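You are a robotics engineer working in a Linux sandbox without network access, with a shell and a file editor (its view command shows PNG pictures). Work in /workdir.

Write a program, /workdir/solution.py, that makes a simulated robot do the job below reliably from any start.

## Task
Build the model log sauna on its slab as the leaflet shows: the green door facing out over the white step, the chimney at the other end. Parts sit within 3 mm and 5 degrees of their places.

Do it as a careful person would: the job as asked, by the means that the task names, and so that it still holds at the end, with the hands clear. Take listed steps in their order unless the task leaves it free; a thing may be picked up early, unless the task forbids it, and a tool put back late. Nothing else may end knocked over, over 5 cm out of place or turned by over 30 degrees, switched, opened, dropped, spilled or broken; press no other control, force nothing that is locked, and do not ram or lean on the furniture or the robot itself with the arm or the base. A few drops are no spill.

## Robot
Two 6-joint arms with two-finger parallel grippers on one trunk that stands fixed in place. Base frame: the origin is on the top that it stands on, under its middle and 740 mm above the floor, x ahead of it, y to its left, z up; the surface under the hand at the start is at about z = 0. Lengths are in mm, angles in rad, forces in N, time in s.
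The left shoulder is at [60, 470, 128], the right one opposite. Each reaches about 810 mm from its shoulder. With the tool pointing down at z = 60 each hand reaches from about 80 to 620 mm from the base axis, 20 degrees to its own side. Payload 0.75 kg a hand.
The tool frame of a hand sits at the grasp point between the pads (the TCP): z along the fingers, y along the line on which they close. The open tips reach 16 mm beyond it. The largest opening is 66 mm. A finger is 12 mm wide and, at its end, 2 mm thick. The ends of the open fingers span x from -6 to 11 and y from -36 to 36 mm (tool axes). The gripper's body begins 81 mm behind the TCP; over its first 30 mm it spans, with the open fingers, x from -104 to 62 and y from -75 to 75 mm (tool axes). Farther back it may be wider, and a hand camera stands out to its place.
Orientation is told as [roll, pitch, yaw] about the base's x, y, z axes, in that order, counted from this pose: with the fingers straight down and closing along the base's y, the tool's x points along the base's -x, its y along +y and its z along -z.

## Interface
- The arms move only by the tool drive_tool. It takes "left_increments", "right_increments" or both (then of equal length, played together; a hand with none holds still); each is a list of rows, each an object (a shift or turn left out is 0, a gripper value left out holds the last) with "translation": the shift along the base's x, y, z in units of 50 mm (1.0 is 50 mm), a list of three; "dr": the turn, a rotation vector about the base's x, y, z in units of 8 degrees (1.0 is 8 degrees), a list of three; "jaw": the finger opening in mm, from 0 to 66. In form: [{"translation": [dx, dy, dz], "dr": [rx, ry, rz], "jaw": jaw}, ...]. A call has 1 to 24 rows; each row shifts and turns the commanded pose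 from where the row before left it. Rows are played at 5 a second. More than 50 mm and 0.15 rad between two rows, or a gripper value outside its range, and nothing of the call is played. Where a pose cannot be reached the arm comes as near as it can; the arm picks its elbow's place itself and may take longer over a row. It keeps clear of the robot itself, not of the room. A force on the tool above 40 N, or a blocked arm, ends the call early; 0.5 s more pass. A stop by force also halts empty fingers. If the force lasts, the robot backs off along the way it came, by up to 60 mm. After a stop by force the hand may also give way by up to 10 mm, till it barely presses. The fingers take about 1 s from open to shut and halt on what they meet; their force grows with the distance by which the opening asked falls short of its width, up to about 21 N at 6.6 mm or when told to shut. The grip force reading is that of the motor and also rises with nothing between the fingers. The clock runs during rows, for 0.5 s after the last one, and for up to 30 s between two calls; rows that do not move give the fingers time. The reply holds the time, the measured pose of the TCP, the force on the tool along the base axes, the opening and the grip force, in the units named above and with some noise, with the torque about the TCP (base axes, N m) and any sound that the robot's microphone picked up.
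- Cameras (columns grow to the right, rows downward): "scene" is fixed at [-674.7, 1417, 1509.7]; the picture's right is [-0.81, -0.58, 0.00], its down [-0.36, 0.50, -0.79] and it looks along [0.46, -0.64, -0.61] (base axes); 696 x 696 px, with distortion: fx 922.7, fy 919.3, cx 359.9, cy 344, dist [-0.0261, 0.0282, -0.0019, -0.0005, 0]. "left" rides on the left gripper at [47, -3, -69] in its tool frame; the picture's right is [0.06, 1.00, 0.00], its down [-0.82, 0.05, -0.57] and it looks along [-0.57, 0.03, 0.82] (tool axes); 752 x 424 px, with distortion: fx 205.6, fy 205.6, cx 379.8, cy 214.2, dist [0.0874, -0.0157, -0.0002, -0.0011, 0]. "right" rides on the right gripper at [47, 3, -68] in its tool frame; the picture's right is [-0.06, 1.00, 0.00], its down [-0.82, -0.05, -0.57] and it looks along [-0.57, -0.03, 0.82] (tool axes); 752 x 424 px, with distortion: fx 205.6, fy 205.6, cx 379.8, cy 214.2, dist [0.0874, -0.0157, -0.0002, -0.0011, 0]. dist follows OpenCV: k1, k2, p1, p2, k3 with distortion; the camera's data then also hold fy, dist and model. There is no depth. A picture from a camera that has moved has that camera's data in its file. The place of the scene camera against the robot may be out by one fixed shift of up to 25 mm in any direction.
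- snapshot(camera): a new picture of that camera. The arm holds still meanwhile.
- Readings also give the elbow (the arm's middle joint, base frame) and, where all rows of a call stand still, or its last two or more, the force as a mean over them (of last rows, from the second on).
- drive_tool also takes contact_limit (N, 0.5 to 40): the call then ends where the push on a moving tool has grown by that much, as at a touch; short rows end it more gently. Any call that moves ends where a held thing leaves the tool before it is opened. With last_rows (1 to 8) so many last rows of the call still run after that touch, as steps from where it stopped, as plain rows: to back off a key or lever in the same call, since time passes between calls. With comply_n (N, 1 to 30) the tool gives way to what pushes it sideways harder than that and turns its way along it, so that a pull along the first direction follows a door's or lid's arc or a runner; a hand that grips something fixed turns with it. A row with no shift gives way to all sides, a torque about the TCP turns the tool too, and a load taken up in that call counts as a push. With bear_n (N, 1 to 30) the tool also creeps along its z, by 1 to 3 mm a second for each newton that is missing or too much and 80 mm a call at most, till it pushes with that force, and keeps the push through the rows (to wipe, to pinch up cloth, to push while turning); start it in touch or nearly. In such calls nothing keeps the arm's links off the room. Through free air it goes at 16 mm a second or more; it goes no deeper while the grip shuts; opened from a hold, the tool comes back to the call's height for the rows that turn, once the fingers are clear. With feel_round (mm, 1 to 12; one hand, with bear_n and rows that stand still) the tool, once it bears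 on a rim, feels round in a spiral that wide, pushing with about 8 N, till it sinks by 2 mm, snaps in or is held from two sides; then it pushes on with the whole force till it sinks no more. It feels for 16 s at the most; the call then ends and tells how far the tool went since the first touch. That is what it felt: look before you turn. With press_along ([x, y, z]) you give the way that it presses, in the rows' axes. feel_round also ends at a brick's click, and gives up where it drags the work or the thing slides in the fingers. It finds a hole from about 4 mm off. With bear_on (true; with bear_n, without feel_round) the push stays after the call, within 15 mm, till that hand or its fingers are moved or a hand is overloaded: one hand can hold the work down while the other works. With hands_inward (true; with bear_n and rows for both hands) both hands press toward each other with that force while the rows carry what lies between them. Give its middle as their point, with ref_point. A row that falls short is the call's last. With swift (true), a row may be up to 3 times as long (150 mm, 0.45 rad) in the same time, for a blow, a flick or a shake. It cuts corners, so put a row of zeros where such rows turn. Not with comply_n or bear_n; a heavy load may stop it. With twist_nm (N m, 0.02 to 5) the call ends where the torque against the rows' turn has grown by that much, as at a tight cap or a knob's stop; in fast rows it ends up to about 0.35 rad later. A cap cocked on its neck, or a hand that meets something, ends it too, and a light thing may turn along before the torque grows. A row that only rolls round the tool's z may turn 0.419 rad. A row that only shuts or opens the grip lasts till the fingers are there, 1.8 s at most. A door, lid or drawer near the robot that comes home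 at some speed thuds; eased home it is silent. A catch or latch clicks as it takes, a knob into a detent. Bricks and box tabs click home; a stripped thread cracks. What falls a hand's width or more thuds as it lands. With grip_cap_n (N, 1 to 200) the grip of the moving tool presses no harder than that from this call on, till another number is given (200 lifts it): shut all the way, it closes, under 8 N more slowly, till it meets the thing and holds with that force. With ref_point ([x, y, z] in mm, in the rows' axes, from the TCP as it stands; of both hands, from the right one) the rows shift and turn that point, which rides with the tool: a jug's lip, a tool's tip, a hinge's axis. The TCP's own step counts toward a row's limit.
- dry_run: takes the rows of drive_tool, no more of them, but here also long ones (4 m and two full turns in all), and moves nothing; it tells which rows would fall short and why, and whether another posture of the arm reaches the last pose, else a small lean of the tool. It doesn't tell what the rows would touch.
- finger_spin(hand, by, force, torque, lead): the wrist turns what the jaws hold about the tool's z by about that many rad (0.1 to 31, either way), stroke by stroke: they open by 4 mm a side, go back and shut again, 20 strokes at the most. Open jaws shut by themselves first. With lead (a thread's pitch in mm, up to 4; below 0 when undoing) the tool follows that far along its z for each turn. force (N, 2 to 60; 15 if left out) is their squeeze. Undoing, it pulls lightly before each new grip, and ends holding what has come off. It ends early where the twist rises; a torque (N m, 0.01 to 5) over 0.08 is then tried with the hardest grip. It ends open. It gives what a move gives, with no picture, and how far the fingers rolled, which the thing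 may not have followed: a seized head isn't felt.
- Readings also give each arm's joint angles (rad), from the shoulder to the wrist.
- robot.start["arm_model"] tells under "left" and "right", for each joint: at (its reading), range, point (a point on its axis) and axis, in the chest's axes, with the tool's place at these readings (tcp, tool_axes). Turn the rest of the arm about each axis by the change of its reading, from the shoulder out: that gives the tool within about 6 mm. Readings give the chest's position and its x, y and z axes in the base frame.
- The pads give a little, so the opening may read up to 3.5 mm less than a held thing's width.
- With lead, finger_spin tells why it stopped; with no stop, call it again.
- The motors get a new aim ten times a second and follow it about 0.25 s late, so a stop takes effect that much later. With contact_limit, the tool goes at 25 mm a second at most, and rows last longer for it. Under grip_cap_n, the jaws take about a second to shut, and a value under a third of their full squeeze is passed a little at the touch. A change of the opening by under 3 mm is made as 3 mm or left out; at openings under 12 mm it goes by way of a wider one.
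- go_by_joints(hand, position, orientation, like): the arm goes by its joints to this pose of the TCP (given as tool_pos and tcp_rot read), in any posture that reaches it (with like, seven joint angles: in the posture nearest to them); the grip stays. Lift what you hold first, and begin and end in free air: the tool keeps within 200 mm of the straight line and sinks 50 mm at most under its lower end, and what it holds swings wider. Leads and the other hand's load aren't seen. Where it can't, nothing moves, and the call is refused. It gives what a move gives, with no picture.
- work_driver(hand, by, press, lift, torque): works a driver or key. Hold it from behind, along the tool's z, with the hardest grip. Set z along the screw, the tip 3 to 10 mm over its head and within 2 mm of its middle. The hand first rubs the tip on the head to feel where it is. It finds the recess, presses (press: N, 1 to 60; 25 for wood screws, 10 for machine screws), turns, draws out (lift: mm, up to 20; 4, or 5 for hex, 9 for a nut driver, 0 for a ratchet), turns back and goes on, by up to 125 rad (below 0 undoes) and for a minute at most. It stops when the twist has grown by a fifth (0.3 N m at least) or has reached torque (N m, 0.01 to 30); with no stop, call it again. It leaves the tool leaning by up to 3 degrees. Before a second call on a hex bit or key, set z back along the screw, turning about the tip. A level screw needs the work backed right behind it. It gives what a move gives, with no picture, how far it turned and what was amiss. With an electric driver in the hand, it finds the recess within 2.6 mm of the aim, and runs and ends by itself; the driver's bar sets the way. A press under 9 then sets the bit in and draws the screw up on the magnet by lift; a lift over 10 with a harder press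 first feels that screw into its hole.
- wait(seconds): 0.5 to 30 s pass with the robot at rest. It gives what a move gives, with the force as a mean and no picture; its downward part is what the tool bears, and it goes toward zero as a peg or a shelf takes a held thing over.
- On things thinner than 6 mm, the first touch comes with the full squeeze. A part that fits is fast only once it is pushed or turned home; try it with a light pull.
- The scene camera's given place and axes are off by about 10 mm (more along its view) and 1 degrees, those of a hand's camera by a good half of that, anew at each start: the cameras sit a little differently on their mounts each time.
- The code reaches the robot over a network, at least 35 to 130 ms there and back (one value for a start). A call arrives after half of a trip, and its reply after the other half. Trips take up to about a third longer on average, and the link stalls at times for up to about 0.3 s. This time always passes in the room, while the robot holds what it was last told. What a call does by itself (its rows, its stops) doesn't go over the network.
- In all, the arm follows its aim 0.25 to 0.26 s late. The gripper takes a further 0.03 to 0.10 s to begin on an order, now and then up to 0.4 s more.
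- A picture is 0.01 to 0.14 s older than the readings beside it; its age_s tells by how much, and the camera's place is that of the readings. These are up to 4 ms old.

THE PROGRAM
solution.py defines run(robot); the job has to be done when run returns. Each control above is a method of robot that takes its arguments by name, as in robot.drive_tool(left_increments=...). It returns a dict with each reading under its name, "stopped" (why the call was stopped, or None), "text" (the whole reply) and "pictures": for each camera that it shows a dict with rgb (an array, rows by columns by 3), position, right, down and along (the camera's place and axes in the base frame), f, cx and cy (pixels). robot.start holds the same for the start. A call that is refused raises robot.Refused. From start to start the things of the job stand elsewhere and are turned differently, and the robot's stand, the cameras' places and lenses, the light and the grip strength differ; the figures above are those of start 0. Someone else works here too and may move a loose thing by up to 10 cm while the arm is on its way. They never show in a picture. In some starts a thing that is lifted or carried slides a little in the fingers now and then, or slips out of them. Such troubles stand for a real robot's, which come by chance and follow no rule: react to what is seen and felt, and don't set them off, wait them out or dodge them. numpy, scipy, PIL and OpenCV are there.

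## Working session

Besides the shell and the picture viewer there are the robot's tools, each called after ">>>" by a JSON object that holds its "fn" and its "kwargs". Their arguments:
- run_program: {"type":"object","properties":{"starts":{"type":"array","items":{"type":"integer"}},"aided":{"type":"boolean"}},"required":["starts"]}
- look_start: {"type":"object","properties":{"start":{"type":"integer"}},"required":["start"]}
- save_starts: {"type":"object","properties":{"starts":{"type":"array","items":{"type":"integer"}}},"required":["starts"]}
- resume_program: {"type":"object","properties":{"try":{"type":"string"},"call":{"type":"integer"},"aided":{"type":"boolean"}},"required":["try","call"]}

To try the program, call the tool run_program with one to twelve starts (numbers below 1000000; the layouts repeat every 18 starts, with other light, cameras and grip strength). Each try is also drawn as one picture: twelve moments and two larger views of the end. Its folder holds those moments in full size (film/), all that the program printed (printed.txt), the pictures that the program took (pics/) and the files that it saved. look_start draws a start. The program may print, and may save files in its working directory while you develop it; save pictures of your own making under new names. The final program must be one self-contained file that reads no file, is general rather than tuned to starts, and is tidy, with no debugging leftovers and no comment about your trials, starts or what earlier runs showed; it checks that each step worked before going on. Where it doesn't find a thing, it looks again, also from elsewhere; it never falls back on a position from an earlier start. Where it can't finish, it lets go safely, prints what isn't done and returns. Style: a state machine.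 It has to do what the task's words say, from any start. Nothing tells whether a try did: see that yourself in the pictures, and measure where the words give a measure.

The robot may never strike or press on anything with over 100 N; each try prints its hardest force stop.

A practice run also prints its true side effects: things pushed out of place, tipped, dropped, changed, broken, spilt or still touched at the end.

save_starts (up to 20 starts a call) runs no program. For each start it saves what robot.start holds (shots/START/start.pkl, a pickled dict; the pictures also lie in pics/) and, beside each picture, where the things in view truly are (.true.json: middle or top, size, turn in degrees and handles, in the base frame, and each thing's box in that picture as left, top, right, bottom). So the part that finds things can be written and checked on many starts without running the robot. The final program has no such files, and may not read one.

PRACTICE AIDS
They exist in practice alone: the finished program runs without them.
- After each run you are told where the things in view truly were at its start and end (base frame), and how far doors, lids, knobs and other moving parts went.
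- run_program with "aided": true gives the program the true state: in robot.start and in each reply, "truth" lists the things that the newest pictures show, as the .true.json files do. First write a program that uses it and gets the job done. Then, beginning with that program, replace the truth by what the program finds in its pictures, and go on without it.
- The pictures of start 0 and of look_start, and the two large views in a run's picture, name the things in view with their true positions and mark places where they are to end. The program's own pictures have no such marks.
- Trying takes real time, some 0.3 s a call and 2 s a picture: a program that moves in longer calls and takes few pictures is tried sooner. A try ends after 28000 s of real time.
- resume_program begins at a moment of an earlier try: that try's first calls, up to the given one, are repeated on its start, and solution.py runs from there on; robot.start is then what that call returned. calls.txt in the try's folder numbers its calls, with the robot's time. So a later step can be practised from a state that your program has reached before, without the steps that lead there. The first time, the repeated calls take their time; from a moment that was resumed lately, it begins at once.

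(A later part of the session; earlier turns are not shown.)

```bash
cd /workdir && wc -l src/*.py && ls dev && cat src/a_*.py src/b_*.py
```

```text
   67 src/a_head.py
  139 src/b_shapes.py
  137 src/c_edges.py
   63 src/d_kin.py
  184 src/e_arm.py
  221 src/f_world.py
  182 src/g_find.py
  288 src/h_plan.py
  418 src/i_main.py
 1699 total
arm1.py
arm2.py
arm3.py
arm4.py
arm5.py
arm6.py
ba0.py
ba1.py
ba2.py
ba3.pkl
ba3.py
ba3a.py
ba3v.py
base0.py
base1.py
base2.py
be1.py
bm1.py
bm1v.py
bm2.py
build.sh
cal1.py
close.pkl
col.npy
col1.py
dry.pkl
dry1.py
dry2.py
dry3.py
dry4.py
edges.pkl
ex1.py
ex10.py
ex2.py
ex3.py
ex4.py
ex5.py
ex6.py
ex7.py
ex8.py
ex9.py
f1.py
f2.py
f3.py
f4.py
f5.py
f6.py
f7.py
f8.py
fing.pkl
fing.py
geo.py
gl.py
grip.py
hy.py
lay.py
lf1.py
lf2.py
lf3.py
lf4.py
lib.py
m1.py
m2.py
m3.py
m4.py
mo.py
mock.py
mon.sh
mont.py
mounts.pkl
ov.py
p1.py
p2.py
parts0.pkl
parts10.pkl
parts3.pkl
plot.py
poses0.pkl
poses10.pkl
poses3.pkl
r1.py
r2.py
reach.py
sag.pkl
sag.py
sag2.py
sh1.py
sh2.py
sh3.py
sl
sn.py
src_014
sub.py
sum.py
t1.py
tail.py
vr.py
zoom.py
"""Builds the model log sauna with two arms, guided by their hand cameras."""
import itertools
from collections import namedtuple
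from contextlib import suppress

import cv2
import numpy as np
from scipy.ndimage import distance_transform_edt, gaussian_filter, map_coordinates
from scipy.optimize import least_squares
from scipy.spatial import ConvexHull, KDTree
from scipy.spatial.transform import Rotation


# ---------------------------------------------------------------- poses

def pose(at=(0, 0, 0), turn=(0, 0, 0)):
    """4 x 4 pose from a position and a rotation vector or matrix."""
    T = np.eye(4)
    T[:3, :3] = turn if np.ndim(turn) == 2 else cv2.Rodrigues(np.array(turn, float))[0]
    T[:3, 3] = at
    return T


def flat(x, y, z, yaw):
    return pose((x, y, z), (0, 0, yaw))


def inv(T):
    return pose(-T[:3, :3].T @ T[:3, 3], T[:3, :3].T)


def apply(T, points):
    return np.asarray(points, float) @ T[:3, :3].T + T[:3, 3]


def rotvec(R):
    return Rotation.from_matrix(R[:3, :3]).as_rotvec()


def nudge(step):
    """Pose of a small step (shift, rotation vector)."""
    return pose(step[:3], step[3:])


def step_of(T):
    return np.r_[T[:3, 3], rotvec(T)]


def adjoint(T):
    """Carries a small step from T's own frame into its parent's."""
    R = T[:3, :3]
    return np.block([[R, np.cross(T[:3, 3], R.T).T], [np.zeros((3, 3)), R]])


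def rolled(T, angle):
    return T @ pose(turn=(angle, 0, 0))


def roll_of(T):
    """How far a pose is turned about its own x from where its y is level."""
    return np.arctan2(T[2, 1], T[2, 2])


def unit(v):
    return v / np.maximum(np.linalg.norm(v, axis=-1, keepdims=True), 1e-12)


# ---------------------------------------------------------------- the kit's shapes (mm)

TABLE, WOOD, PALE, PALE_NOTCH, PALE_END, SLATE, WHITE, GREEN, SHINGLE, BRICK, STONE, SOOT, FINGER = range(13)

DIM = dict(half_w=10., half_h=11.7, web=6., round=6.3, notch=10.55, chamfer=1.5, short=55., long=70.,
           slab_x=89.6, slab_y=114.5, slab_t=17.9, house_y=8., step_x=24.9, step_y0=-108., step_y1=-84.5, step_h=7.,
           door_x=17., door_y0=-12.5, door_y1=-4.5, door_z=11.3,
           g_eave=18., g_top=55.7, g_slot=8.3, g_floor=43.7, b_w=7., b_h=8.5, b_web=3.95, b_round=4.4, b_notch=10.6, b_chamfer=1.35,
           r_x=92.3, r_y=104.9, r_slope=0.533, r_t=4.35, r_board=5.85, r_top=68.1, r_board_y=104.9, s_y=51.8, s_out=13.5, r_gap=13.5,
           s_top=67.2, c_body=10., c_cap=12., c_cap_t=3.6, c_flue=6., c_h=46.,
           l_lean=170., l_top=295., l_half=210.)


class Shape:
    """A solid made of convex pieces, each given as (material, corner points)."""

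    def __init__(self, pieces):
        self.planes, self.materials, ends, normals, sharp = [], [], [], [], []
        count = 0
        for material, points in pieces:
            hull = ConvexHull(np.array(points, float))
            faces = np.where((material == PALE) & (abs(hull.equations[:, 0]) > 0.9), PALE_END, material)
            planes, first = np.unique(hull.equations.round(6), axis=0, return_index=True)
            self.planes.append(planes)
            self.materials.append(faces[first])
            for face, corners in enumerate(hull.simplices):
                for k, other in enumerate(hull.neighbors[face]):
                    pair = hull.equations[[face, other], :3]
                    if other > face and pair[0] @ pair[1] < 0.9999:
                        ends.append(np.delete(corners, k) + count)
                        normals.append(pair)
                        sharp.append(pair[0] @ pair[1] < 0.65 or faces[face] != faces[other])
            count += len(points)
        self.points = np.vstack([points for _, points in pieces]).astype(float)
        self.ends, self.normals, self.sharp = np.array(ends), np.array(normals), np.array(sharp)
        self.low, self.high = self.points.min(0), self.points.max(0)
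        self.middle = (self.low + self.high) / 2
        wires = [np.linspace(a, b, int(np.linalg.norm(b - a) / 10) + 2) for a, b in self.points[self.ends]]
        self.wires = np.unique(np.vstack(wires).round(), axis=0)

    def depth(self, points):
        """How far points lie inside the solid; below zero, about how far outside."""
        return -np.min([(points @ planes[:, :3].T + planes[:, 3]).max(-1) for planes in self.planes], axis=0)

    def span(self, frame):
        """How far the solid reaches from a frame's origin toward its -y and its +y."""
        return [100 - self.cast(apply(frame, (0, 100 * s, 0)), -s * frame[None, :3, 1])[0][0] for s in (-1, 1)]

    def cast(self, origin, rays):
        """Distance, material and surface normal of each ray's first hit."""
        depth, material, normal = np.full(len(rays), np.inf), np.zeros(len(rays), int), np.zeros((len(rays), 3))
        with np.errstate(divide='ignore', invalid='ignore'):
            a, b = (self.low - origin) / rays, (self.high - origin) / rays
            near = np.flatnonzero(np.minimum(a, b).max(1).clip(0) <= np.maximum(a, b).min(1))
            for planes, made_of in zip(self.planes, self.materials) if len(near) else ():
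                slope = rays[near] @ planes[:, :3].T
                reach = -(planes[:, :3] @ origin + planes[:, 3]) / slope
                entries = np.where(slope < 0, reach, -np.inf)
                enter = entries.max(1)
                hit = (enter > 0) & (enter < np.where(slope >= 0, reach, np.inf).min(1)) & (enter < depth[near])
                face = entries[hit].argmax(1)
                depth[near[hit]], material[near[hit]], normal[near[hit]] = enter[hit], made_of[face], planes[face, :3]
        return depth, material, normal


def box(xs, ys, zs):
    return list(itertools.product(xs, ys, zs))


def log_pieces(material, notch_at, half_w, half_h, web, radius, d, floor=-np.inf):
    """A log along x about its own middle, notched from above and below near both ends."""
    arc = np.radians([0, 30, 60, 90])
    section = [(sy * (half_w - radius + radius * np.cos(a)), max(sz * (half_h - radius + radius * np.sin(a)), floor))
               for sy in (-1, 1) for sz in (-1, 1) for a in arc]
    lip = half_h - d['chamfer']

    def end(x, inward):
        return ([(x, y, np.clip(z, -lip, lip)) for y, z in section]
                + [(x + inward * d['chamfer'], y, z) for y, z in section])

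    inner, outer = notch_at - d['notch'], notch_at + d['notch']
    pieces = [(material, end(-inner, 1) + end(inner, -1))]
    for s in (-1, 1):
        pieces.append((material, end(s * outer, s) + [(s * (notch_at + 25), y, z) for y, z in section]))
        pieces.append((PALE_NOTCH if material == PALE else material, box((s * inner, s * outer), (-half_w, half_w), (max(-web, floor), web))))
    return pieces


def kit(d):
    """The shapes by name. Logs have their origin on their axis, all else under its middle."""
    def log(notch_at, **more):
        return log_pieces(WOOD, notch_at, d['half_w'], d['half_h'], d['web'], d['round'], d, **more)

    def prism(outline, half):
        return [(x, y, z) for x, z in outline for y in (-half, half)]

    slab = [(SLATE, box((-d['slab_x'], d['slab_x']), (-d['slab_y'], d['slab_y']), (0, d['slab_t']))),
            (WHITE, box((-d['step_x'], d['step_x']), (d['step_y0'], d['step_y1']), (d['slab_t'], d['slab_t'] + d['step_h'])))]
    for s in (-1, 1):
        slab += [(m, np.array(p) + (0, d['house_y'] + s * d['long'], 18)) for m, p in log(d['short'], floor=-1)]
    door = [(GREEN, box((-d['door_x'], d['door_x']), (d['door_y0'], d['door_y1']), (-d['door_z'], d['door_z'])))]
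    foot, inner, outer = d['half_h'] - d['web'], d['short'] - d['notch'], d['short'] + d['notch']
    gable = [prism([(-inner, 0), (inner, 0), (inner, foot), (-inner, foot)], 10),
             prism([(-d['g_slot'], foot), (d['g_slot'], foot), (d['g_slot'], d['g_floor']), (-d['g_slot'], d['g_floor'])], 10)]
    roof = [(SHINGLE, box((-d['r_board'], d['r_board']), ys, (d['r_x'] * d['r_slope'], d['r_top'])))
            for ys in ((-d['r_board_y'], d['s_y'] - d['r_gap']), (d['s_y'] + d['r_gap'], d['r_board_y']))]
    for s in (-1, 1):
        gable.append(prism([(s * outer, 0), (s * 80, 0), (s * 80, foot), (s * outer, foot)], 10))
        gable.append(prism([(s * d['g_slot'], foot), (s * 80, foot), (s * 80, d['g_eave']), (s * d['g_slot'], d['g_top'])], 10))
        peak, tilt = (d['r_x'] - d['r_t'] * d['r_slope']) * d['r_slope'], d['r_t'] * d['r_slope']
        roof.append((SHINGLE, prism([(0, peak), (0, peak + d['r_t'] + tilt * d['r_slope']), (s * d['r_x'], d['r_t']), (s * (d['r_x'] - tilt), 0)], d['r_y'])))
    socket = (-d['s_out'], d['s_out']), (d['s_y'] - d['s_out'], d['s_y'] + d['s_out'])
    roof += [(SHINGLE, box(*socket, (48, d['s_top'] - 0.1))), (STONE, box(*socket, (d['s_top'] - 0.1, d['s_top'])))]
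    body, cap, flue = [(-d[k], d[k]) for k in ('c_body', 'c_cap', 'c_flue')]
    chimney = [(BRICK, box(body, body, (0, d['c_h'] - d['c_cap_t']))), (SHINGLE, box(cap, cap, (d['c_h'] - d['c_cap_t'], d['c_h']))),
               (SOOT, box(flue, flue, (d['c_h'], d['c_h'] + 0.1)))]
    top = (d['l_lean'], d['l_top'])
    leaflet = [(WHITE, prism([(0, 0), (2, 0), top, (top[0] + 2, top[1])], d['l_half'])),
               (WHITE, box((1, 190), (-d['l_half'], d['l_half']), (0, 2)))]
    return dict(slab=slab, long=log(d['long']), short=log(d['short']), door=log(d['short']) + door,
                gable=[(WOOD, p) for p in gable], roof=roof, chimney=chimney, leaflet=leaflet,
                beam=log_pieces(PALE, d['long'], d['b_w'], d['b_h'], d['b_web'], d['b_round'], dict(notch=d['b_notch'], chamfer=d['b_chamfer'])))


KIT = dict(long=6, door=2, short=2, gable=2, beam=1, roof=1, chimney=1)
LOGS = ('long', 'short', 'door', 'beam')
MARKS = dict(slab=WHITE, door=GREEN, roof=STONE, chimney=SOOT)      # what tells front from back, or top from bottom
SHAPES = {name: Shape(pieces) for name, pieces in kit(DIM).items()}


def finger(s):
    """All of a finger that can block the hand camera's view, in the tool's frame with the jaws shut."""
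    tip = [(x, s * y, 15.7) for x in (-2, 8) for y in (0, 1.5)]
    return Shape([(FINGER, tip + [(-26, s * 6, -50), (-26, s * 31, -50), (22, s * 31, -50), (22, s * 6, -50)]),
                  (FINGER, box((-40, 30), (s * 5.5, s * 120), (-47, -100)))])


FINGERS = [finger(-1), finger(1)]
FINGER_RIM = np.array([(-14.41, 3.35, -20), (-1.93, 0, 15.73), (8.04, 0, 15.73), (8.04, 1.38, 15.73), (15.26, 16.69, -20)])
```

```bash
cd /workdir && cat src/h_*.py
```

```text
# ---------------------------------------------------------------- the leaflet's steps

class Goal:
    """A part's place in the slab's frame, where the step lies toward -y."""

    def __init__(self, kind, x, y, z, yaw=0):
        self.kind, self.place = kind, flat(x, y + DIM['house_y'], z, np.radians(yaw))


COURSES = [[Goal('long', -55, 0, 30, 90), Goal('long', 55, 0, 30, 90)],
           [Goal('door', 0, -70, 42), Goal('short', 0, 70, 42)],
           [Goal('long', -55, 0, 54, 90), Goal('long', 55, 0, 54, 90)],
           [Goal('door', 0, -70, 66), Goal('short', 0, 70, 66)],
           [Goal('long', -55, 0, 78, 90), Goal('long', 55, 0, 78, 90)],
           [Goal('gable', 0, -70, 78.3), Goal('gable', 0, 70, 78.3)],
           [Goal('beam', 0, 0, 126, 90)],
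           [Goal('roof', 0, 0, 89.6)],
           [Goal('chimney', 0, 52, 144.2)]]
LEVEL = {goal: level for level, course in enumerate(COURSES) for goal in course}
TURNS = dict(long=2, short=2, door=1, gable=2, beam=2, roof=1, chimney=4)                  # how many turns look alike
SINKS = dict(long=5.7, short=5.7, door=5.7, gable=5.7, beam=12., roof=10., chimney=12.5)   # how far a part sinks into its seat


def alike(kind, T):
    """The poses that look the same as T for a kind of part."""
    return [T @ flat(0, 0, 0, 2 * np.pi * k / TURNS[kind]) for k in range(TURNS[kind])]


def seated(shape, seat, T):
    """Whether a part at this pose is down in a seat."""
    points = 0.7 * np.array(box(*zip(shape.low, shape.high)))
    return abs(apply(T, points) - apply(seat, points)).max() < 2.9


# ---------------------------------------------------------------- grips and room

PAD = np.array([3., 0, 8])                             # the middle of the pads, in the tool's frame
JAW_ROOM = 18.                                         # how much wider than a part the jaws open
HOVER = 40.                                            # the height over a grip or a seat at which the tool arrives
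BODY = np.array(box(np.linspace(-40, 62, 7), np.linspace(-75, 75, 9), (-81, -130))
                + box((-104, -85, -60), np.linspace(-35, 35, 5), (-81, -130)) + box((-45, 0, 45), (-45, 0, 45), (-170, -210))
                + box([64], (-21, 0, 21), [-57]) + box([77], (-21, 0, 21), [-76]))


def fingers(width):
    """Points on the fingers at an opening, in the tool's frame."""
    points = np.linspace(box((-2, 3, 8), (0, 1.5), [15.7]), box((-26, -2, 22), (6, 31), [-50]), 16).reshape(-1, 3)
    return np.vstack([(points + (0, width / 2, 0)) * (1, s, 1) for s in (-1, 1)])


class Grip:
    """A way to hold a shape: the pads close along the y of a frame on it, and the tool leans about that line."""

    def __init__(self, shape, frame, lean, cost):
        left, right = (100 - shape.cast(apply(frame, (0, 100 * s, 0)), -s * frame[None, :3, 1])[0][0] for s in (-1, 1))
        self.width, self.opening = left + right, min(left + right + JAW_ROOM, OPEN)
        self.frame = frame @ pose((0, (right - left) / 2, 0))
        self.pose = self.frame @ pose(turn=(0, lean, 0)) @ DOWN @ pose(-PAD)
        self.cost, self.fingers = cost + (lean / 0.5) ** 2, fingers(self.opening)
        self.possible = shape.depth(apply(self.pose, fingers(self.width))).max() < 0.5 and shape.depth(apply(self.pose, BODY)).max() < -8

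    def rolled(self, angle):
        """The tool's pose on the part, leaning sideways; the part lines up with the pads as it is lifted."""
        return self.frame @ pose(turn=(angle, 0, 0)) @ inv(self.frame) @ self.pose


def grips_of(kind, height, offsets, turns=((0, 0), (180, 0)), lever=30):
    """Grips at a height, at offsets along the part and at turns (degrees, with their cost)."""
    frames = [(flat(0, 0, height, np.radians(turn)) @ pose((offset, 0, 0)), cost + (offset / lever) ** 2)
              for turn, cost in turns for offset in offsets]
    grips = [Grip(SHAPES[kind], frame, lean, cost) for frame, cost in frames for lean in np.radians(np.arange(-45, 46, 7.5))]
    return [grip for grip in grips if grip.possible]


ALONG = (-30, -15, 0, 15, 30)
GRIPS = dict(long=grips_of('long', 0.5, (-70, -48, *ALONG, 48, 70)), short=grips_of('short', 0.5, (-72, -55, *ALONG, 55, 72)),
             door=grips_of('door', 0.5, (-72, -55, -31, -8, 0, 8, 31, 55, 72)),
             gable=grips_of('gable', 33, ALONG), beam=grips_of('beam', 3, (-48, *ALONG, 48)),
             roof=grips_of('roof', 62, (-24, -12, 0, 12, 24), ((90, 1), (270, 0)), 15),
             chimney=grips_of('chimney', 25, [0], [(turn, 0) for turn in (0, 90, 180, 270)]))


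class Relief:
    """How high things reach over each cell of the table."""

    def __init__(self, scene):
        field = np.where((GRID[..., 0] > 790) | (abs(GRID[..., 1]) > 690), 400., 0)
        for middle, radius, height in ROBOT_FEET:
            field[np.linalg.norm(GRID - middle, axis=-1) < radius] = height
        sky = np.array([0, 0, 1e6])
        for shape, T in scene:
            corners = apply(T, shape.points)[:, :2]
            under = ((GRID > corners.min(0)) & (GRID < corners.max(0))).all(-1)
            rays = np.c_[GRID[under], np.zeros(under.sum())] - sky
            field[under] = np.maximum(field[under], sky[2] * (1 - shape.cast(apply(inv(T), sky), rays @ T[:3, :3])[0]))
        self.field, self.widened = field.astype(np.float32), {}

    def around(self, points, margin):
        """The greatest height within a margin around each point."""
        if margin not in self.widened:
            size = 2 * round(margin / CELL) + 1
            self.widened[margin] = cv2.dilate(self.field, cv2.getStructuringElement(cv2.MORPH_ELLIPSE, (size, size)))
        cells = ((points[:, :2] - GRID[0, 0]) / CELL).round().astype(int).clip(0, np.array(GRID.shape[:2]) - 1)
        return self.widened[margin][cells[:, 0], cells[:, 1]]

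    def room(self, points, margin):
        return (points[:, 2] - self.around(points, margin)).min()


def effort(arm, tool, grip, relief):
    """The cost of coming down to a tool pose with a grip's opening; infinite where it cannot be done."""
    if arm.chain.slack(tool) < -20:
        return np.inf
    tips, body = apply(tool, grip.fingers), apply(tool, BODY)
    if relief.room(tips, 2.5) < 1 or relief.room(body, 7.5) < 7:
        return np.inf
    slack, q = min(arm.slack(raised(tool, HOVER)), arm.foot_room(tool) + 6), arm.joints(raised(tool, HOVER / 2))
    if slack < 6 or (q < arm.chain.limits[:, 0] + 0.08).any() or (q > arm.chain.limits[:, 1] - 0.08).any():
        return np.inf
    trouble = sum(np.exp(-((gap(T, tool) * (1, 1, 0, 80, 80, 80) / 25) ** 2).sum()) for T in arm.troubles)
    return (25 / slack) ** 2 + (relief.room(tips, 5) < 1) + 2 * (relief.room(body, 15) < 15) + 4 * trouble


def way(arm, corners, points, relief):
    """The cost and the poses of a way past some corners. The joints turn evenly, and the tool rises where its points come near something."""
    path = [corners[0]]
    for A, B in zip(corners, corners[1:]):
        q, turn = arm.joints(A), arm.joints(B) - arm.joints(A)
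        count = int(np.ceil(max(abs(turn).max() / 0.055, np.linalg.norm(gap(A, B)[:3]) / 14) - 1e-3))
        path += [arm.tool(q + turn * (k + 1) / count) for k in range(count)]
    path, index = np.array(path), np.arange(len(path))
    path[:, 2, 3] = np.linspace(corners[0][2, 3], corners[-1][2, 3], len(path))
    margins, low = (2.5 + 5 * np.minimum(index, index[::-1])).clip(0, 12.5), path[:, 2, 3].copy()
    lift = np.array([max(0, 22 - relief.room(apply(T, points), margin)) for T, margin in zip(path, margins)])
    path[:, 2, 3] += (lift - 10 * (abs(index - index[:, None]) - 1).clip(0)).max(1)
    cost = len(path) + (path[:, 2, 3] - low).max() / 4 + 3 * max(map(arm.overreach, path[1:-1]), default=0)
    return cost, [arm.within_reach(T) for T in [*path[:-1:2], path[-1]]]


def route(arm, target, points, relief):
    """Poses on the way to a target: the direct way, or one that swings round nearer to the shoulder."""
    here = arm.tool()
    best = way(arm, [here, target], points, relief)
    for radius in (480, 420, 360, 300) if best[0] > 2 * len(best[1]) + 10 else ():
        corners = [arm.drawn_in(T, arm.radius(T) - radius) for T in (here, target)]
        best = min(best, way(arm, [here, *corners, target], points, relief), key=lambda choice: choice[0])
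    return best[1] + [target]


# ---------------------------------------------------------------- choosing the next move

# The pick is the tool's pose on the part. The place is in the slab's frame if there is a goal, else on the table.
Job = namedtuple('Job', 'cost arm part grip pick goal place')
Hold = namedtuple('Hold', 'cost arm grip pose')
EASY, DETOUR = 4.5, 2.                                 # a cost that is always accepted, and the extra cost of a move by way of the table
SPOTS = np.array(list(itertools.product(range(140, 581, 40), range(-520, 521, 40))))


def cheapest(choices):
    return min((choice for choice in choices if choice and np.isfinite(choice.cost)), key=lambda choice: choice.cost, default=None)


class Planner:
    def __init__(self, world):
        self.world, self.foreseen = world, {}

    def open_goals(self):
        return [goal for goal in LEVEL if all(part.goal is not goal for part in self.world.parts)]

    def loose(self, kind=None):
        return [part for part in self.world.parts if part.local is not None and not part.goal and kind in (None, part.kind)]

    def relief(self, without=None):
        return Relief([(body.shape, body.pose()) for body in self.world.known() if body is not without])

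    def future(self, goal):
        """The relief as it will be when a goal's turn comes."""
        world, later = self.world, {other.kind for other in LEVEL if LEVEL[other] >= LEVEL[goal]}
        staying = [body for body in world.known() if body.kind in later | {'slab', 'leaflet'}]
        built = [(SHAPES[other.kind], world.slab.pose() @ other.place) for other in LEVEL if LEVEL[other] < LEVEL[goal]]
        return Relief([(body.shape, body.pose()) for body in staying] + built)

    def pick(self, arm, T, grip, relief):
        """The best way to take a part at this pose with this grip."""
        straight = Hold(effort(arm, T @ grip.pose, grip, relief), arm, grip, grip.pose)
        if not -50 < arm.chain.slack(T @ grip.pose) < 35:
            return straight
        poses = [(grip.rolled(angle), 1 + 100 * angle ** 2) for angle in (-0.22, -0.12, 0.12, 0.22)]
        return min([straight] + [Hold(cost + effort(arm, T @ G, grip, relief), arm, grip, G) for G, cost in poses], key=lambda hold: hold.cost)

    def picks(self, part, relief):
        holds = [self.pick(arm, part.pose(), grip, relief) for arm in self.world.arms for grip in GRIPS[part.kind]]
        return sorted((hold for hold in holds if np.isfinite(hold.cost)), key=lambda hold: hold.cost + hold.grip.cost)

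    def seatings(self, goal, relief):
        """The ways to hold a part at its goal, the best first."""
        holds = [Hold(grip.cost + effort(arm, T @ grip.pose, grip, relief), arm, grip, T)
                 for T in alike(goal.kind, self.world.slab.pose() @ goal.place) for arm in self.world.arms for grip in GRIPS[goal.kind]]
        return sorted((hold for hold in holds if np.isfinite(hold.cost)), key=lambda hold: hold.cost)

    def straight(self, parts, goal, relief):
        """The best way to take one of the parts to a goal in one move."""
        best = None
        for cost, arm, grip, T in self.seatings(goal, relief):
            for part in parts if not best or cost < best.cost else ():
                pick = self.pick(arm, part.pose(), grip, relief)
                swing = abs(arm.joints(part.pose() @ pick.pose) - arm.joints(T @ grip.pose)).sum()
                best = cheapest([best, Job(cost + 0.7 * pick.cost + 0.25 * swing, arm, part, grip, pick.pose, goal, inv(self.world.slab.pose()) @ T)])
        return best

    def spots(self, part, reliefs):
        """Free places on the table for a part, the nearest first."""
        rest = resting(part.shape, (0, 0, 0))
        for spot in SPOTS[np.linalg.norm(SPOTS - part.pose()[:2, 3], axis=1).argsort()]:
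            for yaw in np.radians(np.arange(0, 360, 30)):
                T = flat(*spot, 0, yaw) @ rest
                if all(relief.around(apply(T, part.shape.wires), 35).max() < 1 for relief in reliefs):
                    yield T

    def staged(self, part, relief):
        """The best way to set a part down on the table where it will be easy to take to its goal."""
        goal = next(goal for goal in self.open_goals() if goal.kind == part.kind)
        later, jobs = self.future(goal), []
        picks, seatings = self.picks(part, relief)[:24], self.seatings(goal, later)[:12]
        for T in self.spots(part, (relief, later)) if picks else ():
            onward = min((cost + 0.7 * effort(arm, T @ grip.pose, grip, later) for cost, arm, grip, _ in seatings), default=np.inf)
            if np.isfinite(onward):
                jobs.append(cheapest(Job(DETOUR + onward + 0.5 * (grip.cost + cost + effort(arm, T @ grip.pose, grip, relief)),
                                         arm, part, grip, G, None, T) for cost, arm, grip, G in picks))
            if sum(job is not None for job in jobs) > 60:
                break
        return cheapest(jobs)

    def cleared(self, part, relief):
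        """The best way to move aside a neighbour that keeps the fingers from a part."""
        near = [other for other in self.loose() if other is not part and np.linalg.norm(gap(other.pose(), part.pose())[:2]) < 200]
        return cheapest(self.staged(other, relief) for other in near if self.picks(part, self.relief(without=other)))

    def early(self, goal, relief):
        """A move that takes the part for a late goal out of where the growing house would hem it in."""
        for part in self.loose(goal.kind):
            if np.linalg.norm(self.foreseen.get(part, np.inf) - part.pose()[:3, 3]) > 10:
                self.foreseen[part] = part.pose()[:3, 3]
                job = self.straight([part], goal, self.future(goal))
                if not job or job.cost > EASY:
                    job = cheapest([job, self.staged(part, relief)])
                    return job if job and not job.goal else None

    def put_down(self, job):
        """The job changed so that its part, which is in the hand, is set down on the table."""
        relief = self.relief(without=job.part)
        jobs = (job._replace(cost=effort(job.arm, raised(T, 4) @ inv(job.part.local), job.grip, relief), goal=None, place=T)
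                for T in self.spots(job.part, [relief]))
        return cheapest(itertools.islice((job for job in jobs if np.isfinite(job.cost)), 30))

    def seat(self, goal, place):
        """Where a part comes to rest at a goal: it follows most of what the parts below it are off."""
        below = [part for part in self.world.parts if part.goal and LEVEL[part.goal] == LEVEL[goal] - 1]
        off = np.mean([gap(part.goal.place, part.local)[:3] for part in below] or [np.zeros(3)], axis=0)
        return pose(off * (0.8, 0.8, 0)) @ place

    def on_slab(self, part):
        points = apply(inv(self.world.slab.pose()) @ part.pose(), part.shape.wires)
        return (abs(points[:, :2]) < self.world.slab.shape.high[:2]).all(1).any()

    def due(self):
        """The open goals of the leaflet's present step."""
        goals = self.open_goals()
        return [goal for goal in goals if LEVEL[goal] == LEVEL[goals[0]]]

    def next_job(self):
        relief, now = self.relief(), self.due()
        for part in sorted(filter(self.on_slab, self.loose()), key=lambda part: -apply(part.pose(), part.shape.middle)[2]):
            around = self.relief(without=part)
            job = cheapest(self.straight([part], goal, around) for goal in now if goal.kind == part.kind) or self.staged(part, around)
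            if job:
                return job
        for goal in self.open_goals()[len(now):]:
            job = KIT[goal.kind] == 1 and self.early(goal, relief)
            if job:
                return job
        job = cheapest(self.straight(self.loose(goal.kind), goal, relief) for goal in now)
        if job and job.cost < EASY:
            return job
        parts = {part for goal in now for part in self.loose(goal.kind)}
        return cheapest([job] + [self.staged(part, relief) for part in parts]) or cheapest(self.cleared(part, relief) for part in parts)
```

```bash
cd /workdir && cat src/i_*.py
```

```text
# ---------------------------------------------------------------- the state machine

def looking(x, y, z, yaw=0, pitch=0):
    return flat(x, y, z, np.radians(yaw)) @ pose(turn=(0, -np.radians(pitch), 0)) @ DOWN


# Where the left hand goes to see its half of the table (x, y, z, yaw, pitch), and where it waits; the right hand mirrors it.
SURVEY = np.array([(260, 40, 260, 0, 0), (290, 90, 170, -90, 0), (260, 0, 170, 90, 0), (400, 110, 220, 0, 0), (500, 260, 250, 0, 0),
                   (540, 470, 260, 0, 10), (350, 360, 270, 0, 0), (330, 520, 260, -90, 0), (190, 400, 260, 0, -10), (140, 200, 260, 0, -10)])
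ELSEWHERE = np.array([20, 30, -30, 40, 5])             # how a further look differs from these
PARKED = (230, 470, 250, 0, 0)
ON_TABLE = spread(3, .1, .2, 1.5)                      # how far a part may lie from where it was last seen
NEAR_SEAT, PERCHED, SEATED = spread(1.5, 1.5, 1.5, 1), spread(5, 3, 3, 3), spread(.8, .3, .3, .4)
IN_HAND = np.r_[1.5, .5, 1.5, np.radians([1, 2, .7])]  # how far it may have shifted in the fingers, in the tool's frame
SLID = np.r_[8, 1, 5, np.radians([2, 10, 2])]
ALIGNED = np.array([.7, .7, 1.8, .025, .025, .008])
SURE = 0.68                                            # the share of a part's edges that leaves no doubt
TRIES = 10                                             # setbacks allowed for one part


def mirrored(arm, view):
    return looking(*view * np.array([1, arm.sign, 1, arm.sign, 1]))


class Builder:
    """Each state does one step, checks it and returns the next state."""

    def __init__(self, robot):
        self.robot, self.arms = robot, [Arm(robot, side) for side in ('left', 'right')]
        self.cameras = {arm: Camera(robot, arm) for arm in self.arms}
        self.world = World(self.arms)
        self.planner = Planner(self.world)
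        self.arm, self.job, self.lost, self.sweeps = self.arms[0], None, {}, 0
        self.start_afresh()

    def start_afresh(self):
        """Drops what was learnt from the setbacks with the last part."""
        self.setbacks, self.trim, self.confirmed = 0, np.zeros(3), set()
        for arm in self.arms:
            arm.troubles.clear()

    def run(self):
        state = self.survey
        while state:
            try:
                state = state()
            except (Stopped, self.robot.Refused):
                state = self.setback(self.recover)

    def setback(self, state):
        """Counts a step that went wrong. The state comes next, unless too many did."""
        self.setbacks += 1
        return state if self.setbacks <= TRIES + 4 else self.finish

    # ---- moving

    def held(self):
        return next((part for part in self.world.parts if part.parent is self.arm), None)

    def go(self, target, jaw=None, within=35):
        arm, part = self.arm, self.held()
        points = np.vstack([BODY, fingers(max(arm.width, jaw or 0))] + ([apply(part.local, part.shape.wires)] if part else []))
        arm.travel(route(arm, target, points, self.planner.relief(without=part)), jaw=jaw, still=1)
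        arm.must_be_near(target, within)

    def use(self, arm):
        """Changes to an arm; the other one gets out of its way."""
        if arm is not self.arm:
            self.go(mirrored(self.arm, PARKED))
            self.arm = arm

    def place(self):
        """Where the job's part is to come to rest."""
        job = self.job
        return self.world.slab.pose() @ pose(self.trim) @ self.planner.seat(job.goal, job.place) if job.goal else job.place

    def height(self):
        return gap(self.place(), self.job.part.pose())[2]

    # ---- looking

    def shoot_from(self, target):
        target = self.arm.within_reach(target)
        room = self.planner.relief().room(apply(target, np.vstack([BODY, fingers(OPEN)])), 15)
        self.go(self.arm.within_reach(raised(target, max(0, 25 - room))), OPEN, within=np.inf)
        return self.cameras[self.arm].shoot()

    def sweep(self, arm):
        """Views of an arm's half of the table; every other sweep takes them from elsewhere."""
        self.use(arm)
        return [self.shoot_from(mirrored(arm, view + self.sweeps % 2 * ELSEWHERE)) for view in SURVEY]

    def look_around(self, point, slant, turns):
        """Views of a point from 260 mm, at a slant and from several sides (degrees)."""
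        if point[1] * self.arm.sign < -110:
            self.use(next(arm for arm in self.arms if arm is not self.arm))
        shoulder, views = self.arm.chain.shoulder[:2], []
        way = unit(point[:2] - shoulder)
        x, y = shoulder + way * max(np.linalg.norm(point[:2] - shoulder), 210)
        for heading in np.degrees(np.arctan2(way[1], way[0])) + np.array(turns):
            eye = apply(looking(x, y, point[2], heading, slant), (0, 0, -260))
            views.append(self.shoot_from(looking(*eye, heading, slant - 12) @ pose(-self.cameras[self.arm].mount[:3, 3])))
        return views

    def visible(self, view, bodies, least=0.05):
        return [body for body in bodies if body.local is not None and view.sight(apply(body.pose(), body.shape.wires)) > least]

    def house(self):
        return [self.world.slab] + [part for part in self.world.parts if part.goal]

    def missing(self):
        return [part for part in self.world.parts if part.local is None]

    def forget(self, part):
        self.lost[part] = part.pose()
        part.parent = part.local = part.goal = None

    def review(self, view):
        """Fits all that a view shows well, and forgets loose parts that are not there any more."""
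        loose = self.visible(view, self.planner.loose(), 0.25)
        for part in loose:
            self.world.loosen(part, ON_TABLE / (3 if part.parent else 1))
        for body in self.world.check(view, self.visible(view, self.house(), 0.15) + loose):
            if body in loose and body not in self.confirmed:
                self.forget(body)

    def measure(self, part, views):
        """Fits the house, and with it a part unless that is missing. Gives the tallies of the part and of the house."""
        sums = np.zeros((2, 5, 2))
        for view in views:
            members = self.visible(view, [body for body in self.house() if body is not part]) + [part] * (part.local is not None)
            for body, tally in self.world.fit(view, members).items() if members else ():
                sums[int(body is not part)] += tally.sums
        return Tally(sums[0]), Tally(sums[1])

    def locate(self, part, views, guesses):
        """Fits a part from guesses (pose, deviations, parent), the likeliest first. Keeps the best fit
        that explains the views better than the house alone does, and tells whether there was one."""
        world, fits = self.world, []
        part.local = None
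        state = world.state()
        _, alone = self.measure(part, views)
        for rank, (T, deviations, parent) in enumerate(guesses):
            world.restore(state)
            world.put(part, T, deviations, parent)
            tally, house = self.measure(part, views)
            if tally.seen > 20 and tally.score > FITS and tally.net + house.net - alone.net > 0.15 * tally.seen:
                fits.append((tally.score - 0.02 * rank, parent, world.state()))
        _, part.parent, best = max(fits, key=lambda fit: fit[0], default=(0, None, state))
        part.local = None
        world.restore(best)
        return bool(fits)

    def near_seats(self, part):
        """Guesses for a part that lies in a seat which is due, or on top of it."""
        seats = [self.planner.seat(goal, goal.place) for goal in self.planner.due() if goal.kind == part.kind]
        return [(raised(seat, height), deviations, self.world.slab)
                for height, deviations in ((0, NEAR_SEAT), (5, PERCHED)) for seat in seats]

    def build_in(self, part, views):
        """Counts a part as built in if it lies in a seat which is due, and tells whether it does."""
        for goal in self.planner.due() if part.parent is self.world.slab else ():
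            for seat in alike(goal.kind, self.planner.seat(goal, goal.place)):
                if goal.kind == part.kind and seated(part.shape, seat, part.local):
                    self.world.put(part, seat, SEATED, self.world.slab)
                    self.measure(part, views)
                    part.goal = goal
                    self.start_afresh()
                    return True
        return False

    def identify(self, views):
        """Seeks the missing parts in views: where they were, at their seats, and anywhere on the table."""
        for view in views:
            self.review(view)
        for part in self.missing():
            was = [(T, ON_TABLE, None) for other, T in self.lost.items() if other is part and apply(T, part.shape.points)[:, 2].min() < 3]
            if self.locate(part, views, was + self.near_seats(part)):
                self.build_in(part, views)
        find(self.world, views, self.missing())

    def audit(self, views):
        """Forgets the parts of the house that the views do not bear out; those above them count as loose again."""
        built = self.house()[1:]
        tallies = [self.world.fit(view, self.house()) for view in views]
        for part in built:
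            tally = Tally(sum(tally[part].sums for tally in tallies))
            if part.goal and tally.seen > 80 and tally.score < 0.35:
                for other in built:
                    if other.goal and LEVEL[other.goal] > LEVEL[part.goal]:
                        other.goal = None
                self.forget(part)

    def watch_load(self):
        """Takes a picture to learn how the held part lies against the hand and the house; tells whether it was seen."""
        world, part, view = self.world, self.held(), self.cameras[self.arm].shoot()
        if self.hand_empty():
            return False
        state, fits = world.state(), []
        for doubt in (IN_HAND, SLID):
            world.restore(state)
            world.loosen(part, doubt)
            fits.append((self.measure(part, [view])[0].score - 0.05 * len(fits), world.state()))
            if fits[0][0] > 0.75:
                break
        score, best = max(fits, key=lambda fit: fit[0])
        world.restore(best if score > FITS else state)
        return score > FITS

    def hand_empty(self):
        return self.arm.width < self.job.grip.width - 5

    # ---- states

    def survey(self):
        """Looks over the whole table, learns the arms' errors from the slab and finds the parts."""
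        world, views = self.world, []
        for self.arm in self.arms:
            self.go(mirrored(self.arm, PARKED))
        for arm in self.arms:
            own = self.sweep(arm)
            if not self.sweeps:
                self.cameras[arm].calibrate(own)
            views += own
        self.sweeps += 1
        for view in views:
            if world.slab.local is None:
                find(world, [view], [world.slab], 0.8)
        if world.slab.local is None:
            self.setbacks += 3
            return self.setback(self.survey)
        for view in views:
            world.check(view, [world.slab], 0.7, 40)
        find(world, views, [world.leaflet] + world.parts)
        for arm in self.arms:
            world.doubt(world.rows[arm][:-6], ARM_SPREAD / 3)
        for body in world.known():
            world.loosen(body, ON_TABLE)
        for view in views:
            world.check(view, self.visible(view, [world.slab] + world.parts, 0.15))
        find(world, views, [body for body in [world.leaflet] + world.parts if body.local is None])
        return self.rummage if self.missing() else self.choose

    def choose(self):
        """Picks the next move."""
        if self.world.slab.local is None:
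            return self.survey
        if not self.planner.open_goals() or self.setbacks > TRIES:
            return self.finish
        if self.lost:
            return self.search
        self.job = self.planner.next_job()
        if self.job:
            return self.approach
        self.setbacks += 3
        return self.rummage

    def search(self):
        """Looks for a lost part from around where it was last seen. If that was over the house, checks the house too."""
        part, T = next(iter(self.lost.items()))
        point = apply(T, part.shape.middle)
        over_house = np.linalg.norm(gap(T, self.world.slab.pose())[:2]) < 150
        point[2] = self.planner.relief().around(point[None], 50)[0] if over_house else 12
        views = self.look_around(point, 22, (0, -65, 65))
        self.identify(views)
        self.confirmed |= {other for other, was in self.lost.items() if other.local is not None and abs(gap(was, other.pose())).max() < 5}
        self.lost = {other: was for other, was in self.lost.items() if other.local is None and other is not part}
        if part.local is None and not part.goal:
            return self.setback(self.rummage)
        if over_house:
            self.audit(views)
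        return self.setback(self.choose)

    def rummage(self):
        """Looks over the whole table again."""
        views = [view for arm in self.arms for view in self.sweep(arm)]
        self.sweeps += 1
        self.identify(views)
        self.lost = {}
        return self.choose

    def approach(self):
        """Goes over the part and makes sure that it still lies there."""
        job = self.job
        before = job.part.pose()
        self.use(job.arm)
        self.go(raised(before @ job.pick, HOVER), job.grip.opening)
        self.review(self.cameras[self.arm].shoot())
        if self.lost:
            return self.search
        return self.grip if np.linalg.norm(gap(before, job.part.pose())[:3]) < 10 else self.setback(self.choose)

    def grip(self):
        """Comes down on the part and shuts the fingers; their opening tells whether they have it."""
        arm, job = self.arm, self.job
        target = job.part.pose() @ job.pick
        arm.glide(target)
        if gap(target, arm.tool())[2] > 7:
            return self.setback(self.recover)
        arm.settle(target, np.array([1.5, 1.5, 1.5, .03, .03, .03]), PAD, tries=4)
        arm.jaws(0)
        if self.hand_empty() or arm.width > job.grip.width + 3:
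            arm.jaws(job.grip.opening)
            return self.setback(self.recover)
        slip = (inv(job.grip.frame) @ inv(job.part.pose()) @ arm.tool() @ pose(PAD))[:3, 3] * (1, 0, 1)
        self.world.put(job.part, inv(pose(job.grip.frame[:3, :3] @ slip) @ job.grip.pose), np.zeros(6), arm)
        self.world.loosen(job.part, IN_HAND)
        return self.lift

    def lift(self):
        self.arm.glide(raised(self.arm.tool(), HOVER))
        return self.carry if self.watch_load() else self.setback(self.recover)

    def carry(self):
        self.go(self.arm.within_reach(raised(self.place() @ inv(self.job.part.local), HOVER)))
        return self.align

    def align(self):
        """Brings the part to just over its seat, till a picture shows it there."""
        arm, job, part = self.arm, self.job, self.job.part
        sink, within = (SINKS[part.kind], ALIGNED) if job.goal else (3, 3 * ALIGNED)
        for _ in range(4):
            if not self.watch_load() and (job.goal or self.hand_empty()):
                return self.setback(self.recover)
            tool = self.place() @ inv(part.local)
            slid = np.linalg.norm(step_of(part.local @ job.grip.pose) * (1, 1, 1, 80, 80, 80)) > 6
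            if job.goal and slid and np.isinf(effort(arm, tool, job.grip, self.planner.relief(without=part))):
                return self.setback(self.set_aside)
            target = arm.above(raised(tool, sink - 1), 4.5)
            miss = gap(part.pose(), target @ part.local)
            if (abs(miss) < 1.3 * within).all():
                break
            if np.linalg.norm(miss * (1, 1, 1, 100, 100, 100)) > 8:
                arm.glide(raised(target, 2))
            arm.settle(target, within, part.local[:3, 3])
        return self.seat

    def seat(self):
        """Lowers the part till it is at its height or rests on something, without pressing on it."""
        arm, part = self.arm, self.job.part
        arm.lower(self.height())
        if self.height() > 1:
            arm.lower(min(self.height(), 3))
        if self.job.goal and self.height() > SINKS[part.kind] - 1 and self.setbacks % 3 < 2:
            arm.glide(raised(arm.tool(), 8))
            return self.setback(self.align)
        return self.release

    def release(self):
        arm, job, world = self.arm, self.job, self.world
        if job.goal:
            world.put(job.part, self.planner.seat(job.goal, job.place), NEAR_SEAT, world.slab)
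        else:
            world.put(job.part, job.place, ON_TABLE)
        arm.jaws(job.grip.opening)
        arm.glide(raised(arm.tool(), HOVER))
        return self.verify

    def verify(self):
        """Looks whether the part has come to rest in its place; in doubt, also from the sides."""
        job, part, views = self.job, self.job.part, [self.cameras[self.arm].shoot()]
        if not job.goal:
            self.review(views[0])
            return self.choose
        seat, state = part.local, self.world.state()
        tally, house = self.measure(part, views)
        if tally.score > SURE and house.found > 25 and self.build_in(part, views):
            return self.choose
        self.world.restore(state)
        views = self.look_around(part.pose()[:3, 3], 38, (-45, 45)) + views
        guesses = [(seat, NEAR_SEAT, part.parent), (raised(seat, 5), PERCHED, part.parent)]
        if not self.locate(part, views, guesses):
            part.parent, part.local = self.world.slab, seat
            self.forget(part)
        elif self.build_in(part, views):
            return self.choose
        else:
            self.trim = self.trim - gap(seat, part.local)[:3].clip(-4, 4) * (0.5, 0.5, 0)
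        return self.setback(self.choose)

    def set_aside(self):
        """Changes the job so that the held part goes onto the table, where it can be taken anew."""
        self.job = self.planner.put_down(self.job) or self.job
        return self.carry

    def recover(self):
        """After a stop or a failed check: finds out whether the part is still in the hand, and backs off upward."""
        arm, part = self.arm, self.held()
        arm.take(self.robot.wait(seconds=1))
        arm.troubles.append(arm.tool())
        self.confirmed.clear()
        if part and self.hand_empty():
            self.forget(part)
        arm.glide(arm.within_reach(raised(arm.tool(), 25)))
        if not self.held():
            return self.choose
        return self.set_aside if self.setbacks >= 4 and self.job.goal else self.carry

    def finish(self):
        """Lets go of what is still held, takes the hands away and tells what is not done."""
        if self.held():
            with suppress(Stopped, self.robot.Refused):
                self.arm.drive([raised(self.arm.aim, -self.height() - 10)], contact_limit=5)
            self.forget(self.held())
            with suppress(Stopped, self.robot.Refused):
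                self.arm.jaws(self.job.grip.opening)
                self.arm.glide(raised(self.arm.tool(), HOVER))
        for self.arm in self.arms:
            with suppress(Stopped, self.robot.Refused):
                self.go(mirrored(self.arm, PARKED))
        missing = [goal.kind for goal in self.planner.open_goals()]
        print('Not placed: ' + ', '.join(missing) if missing else 'The sauna is built.')


def run(robot):
    Builder(robot).run()
```

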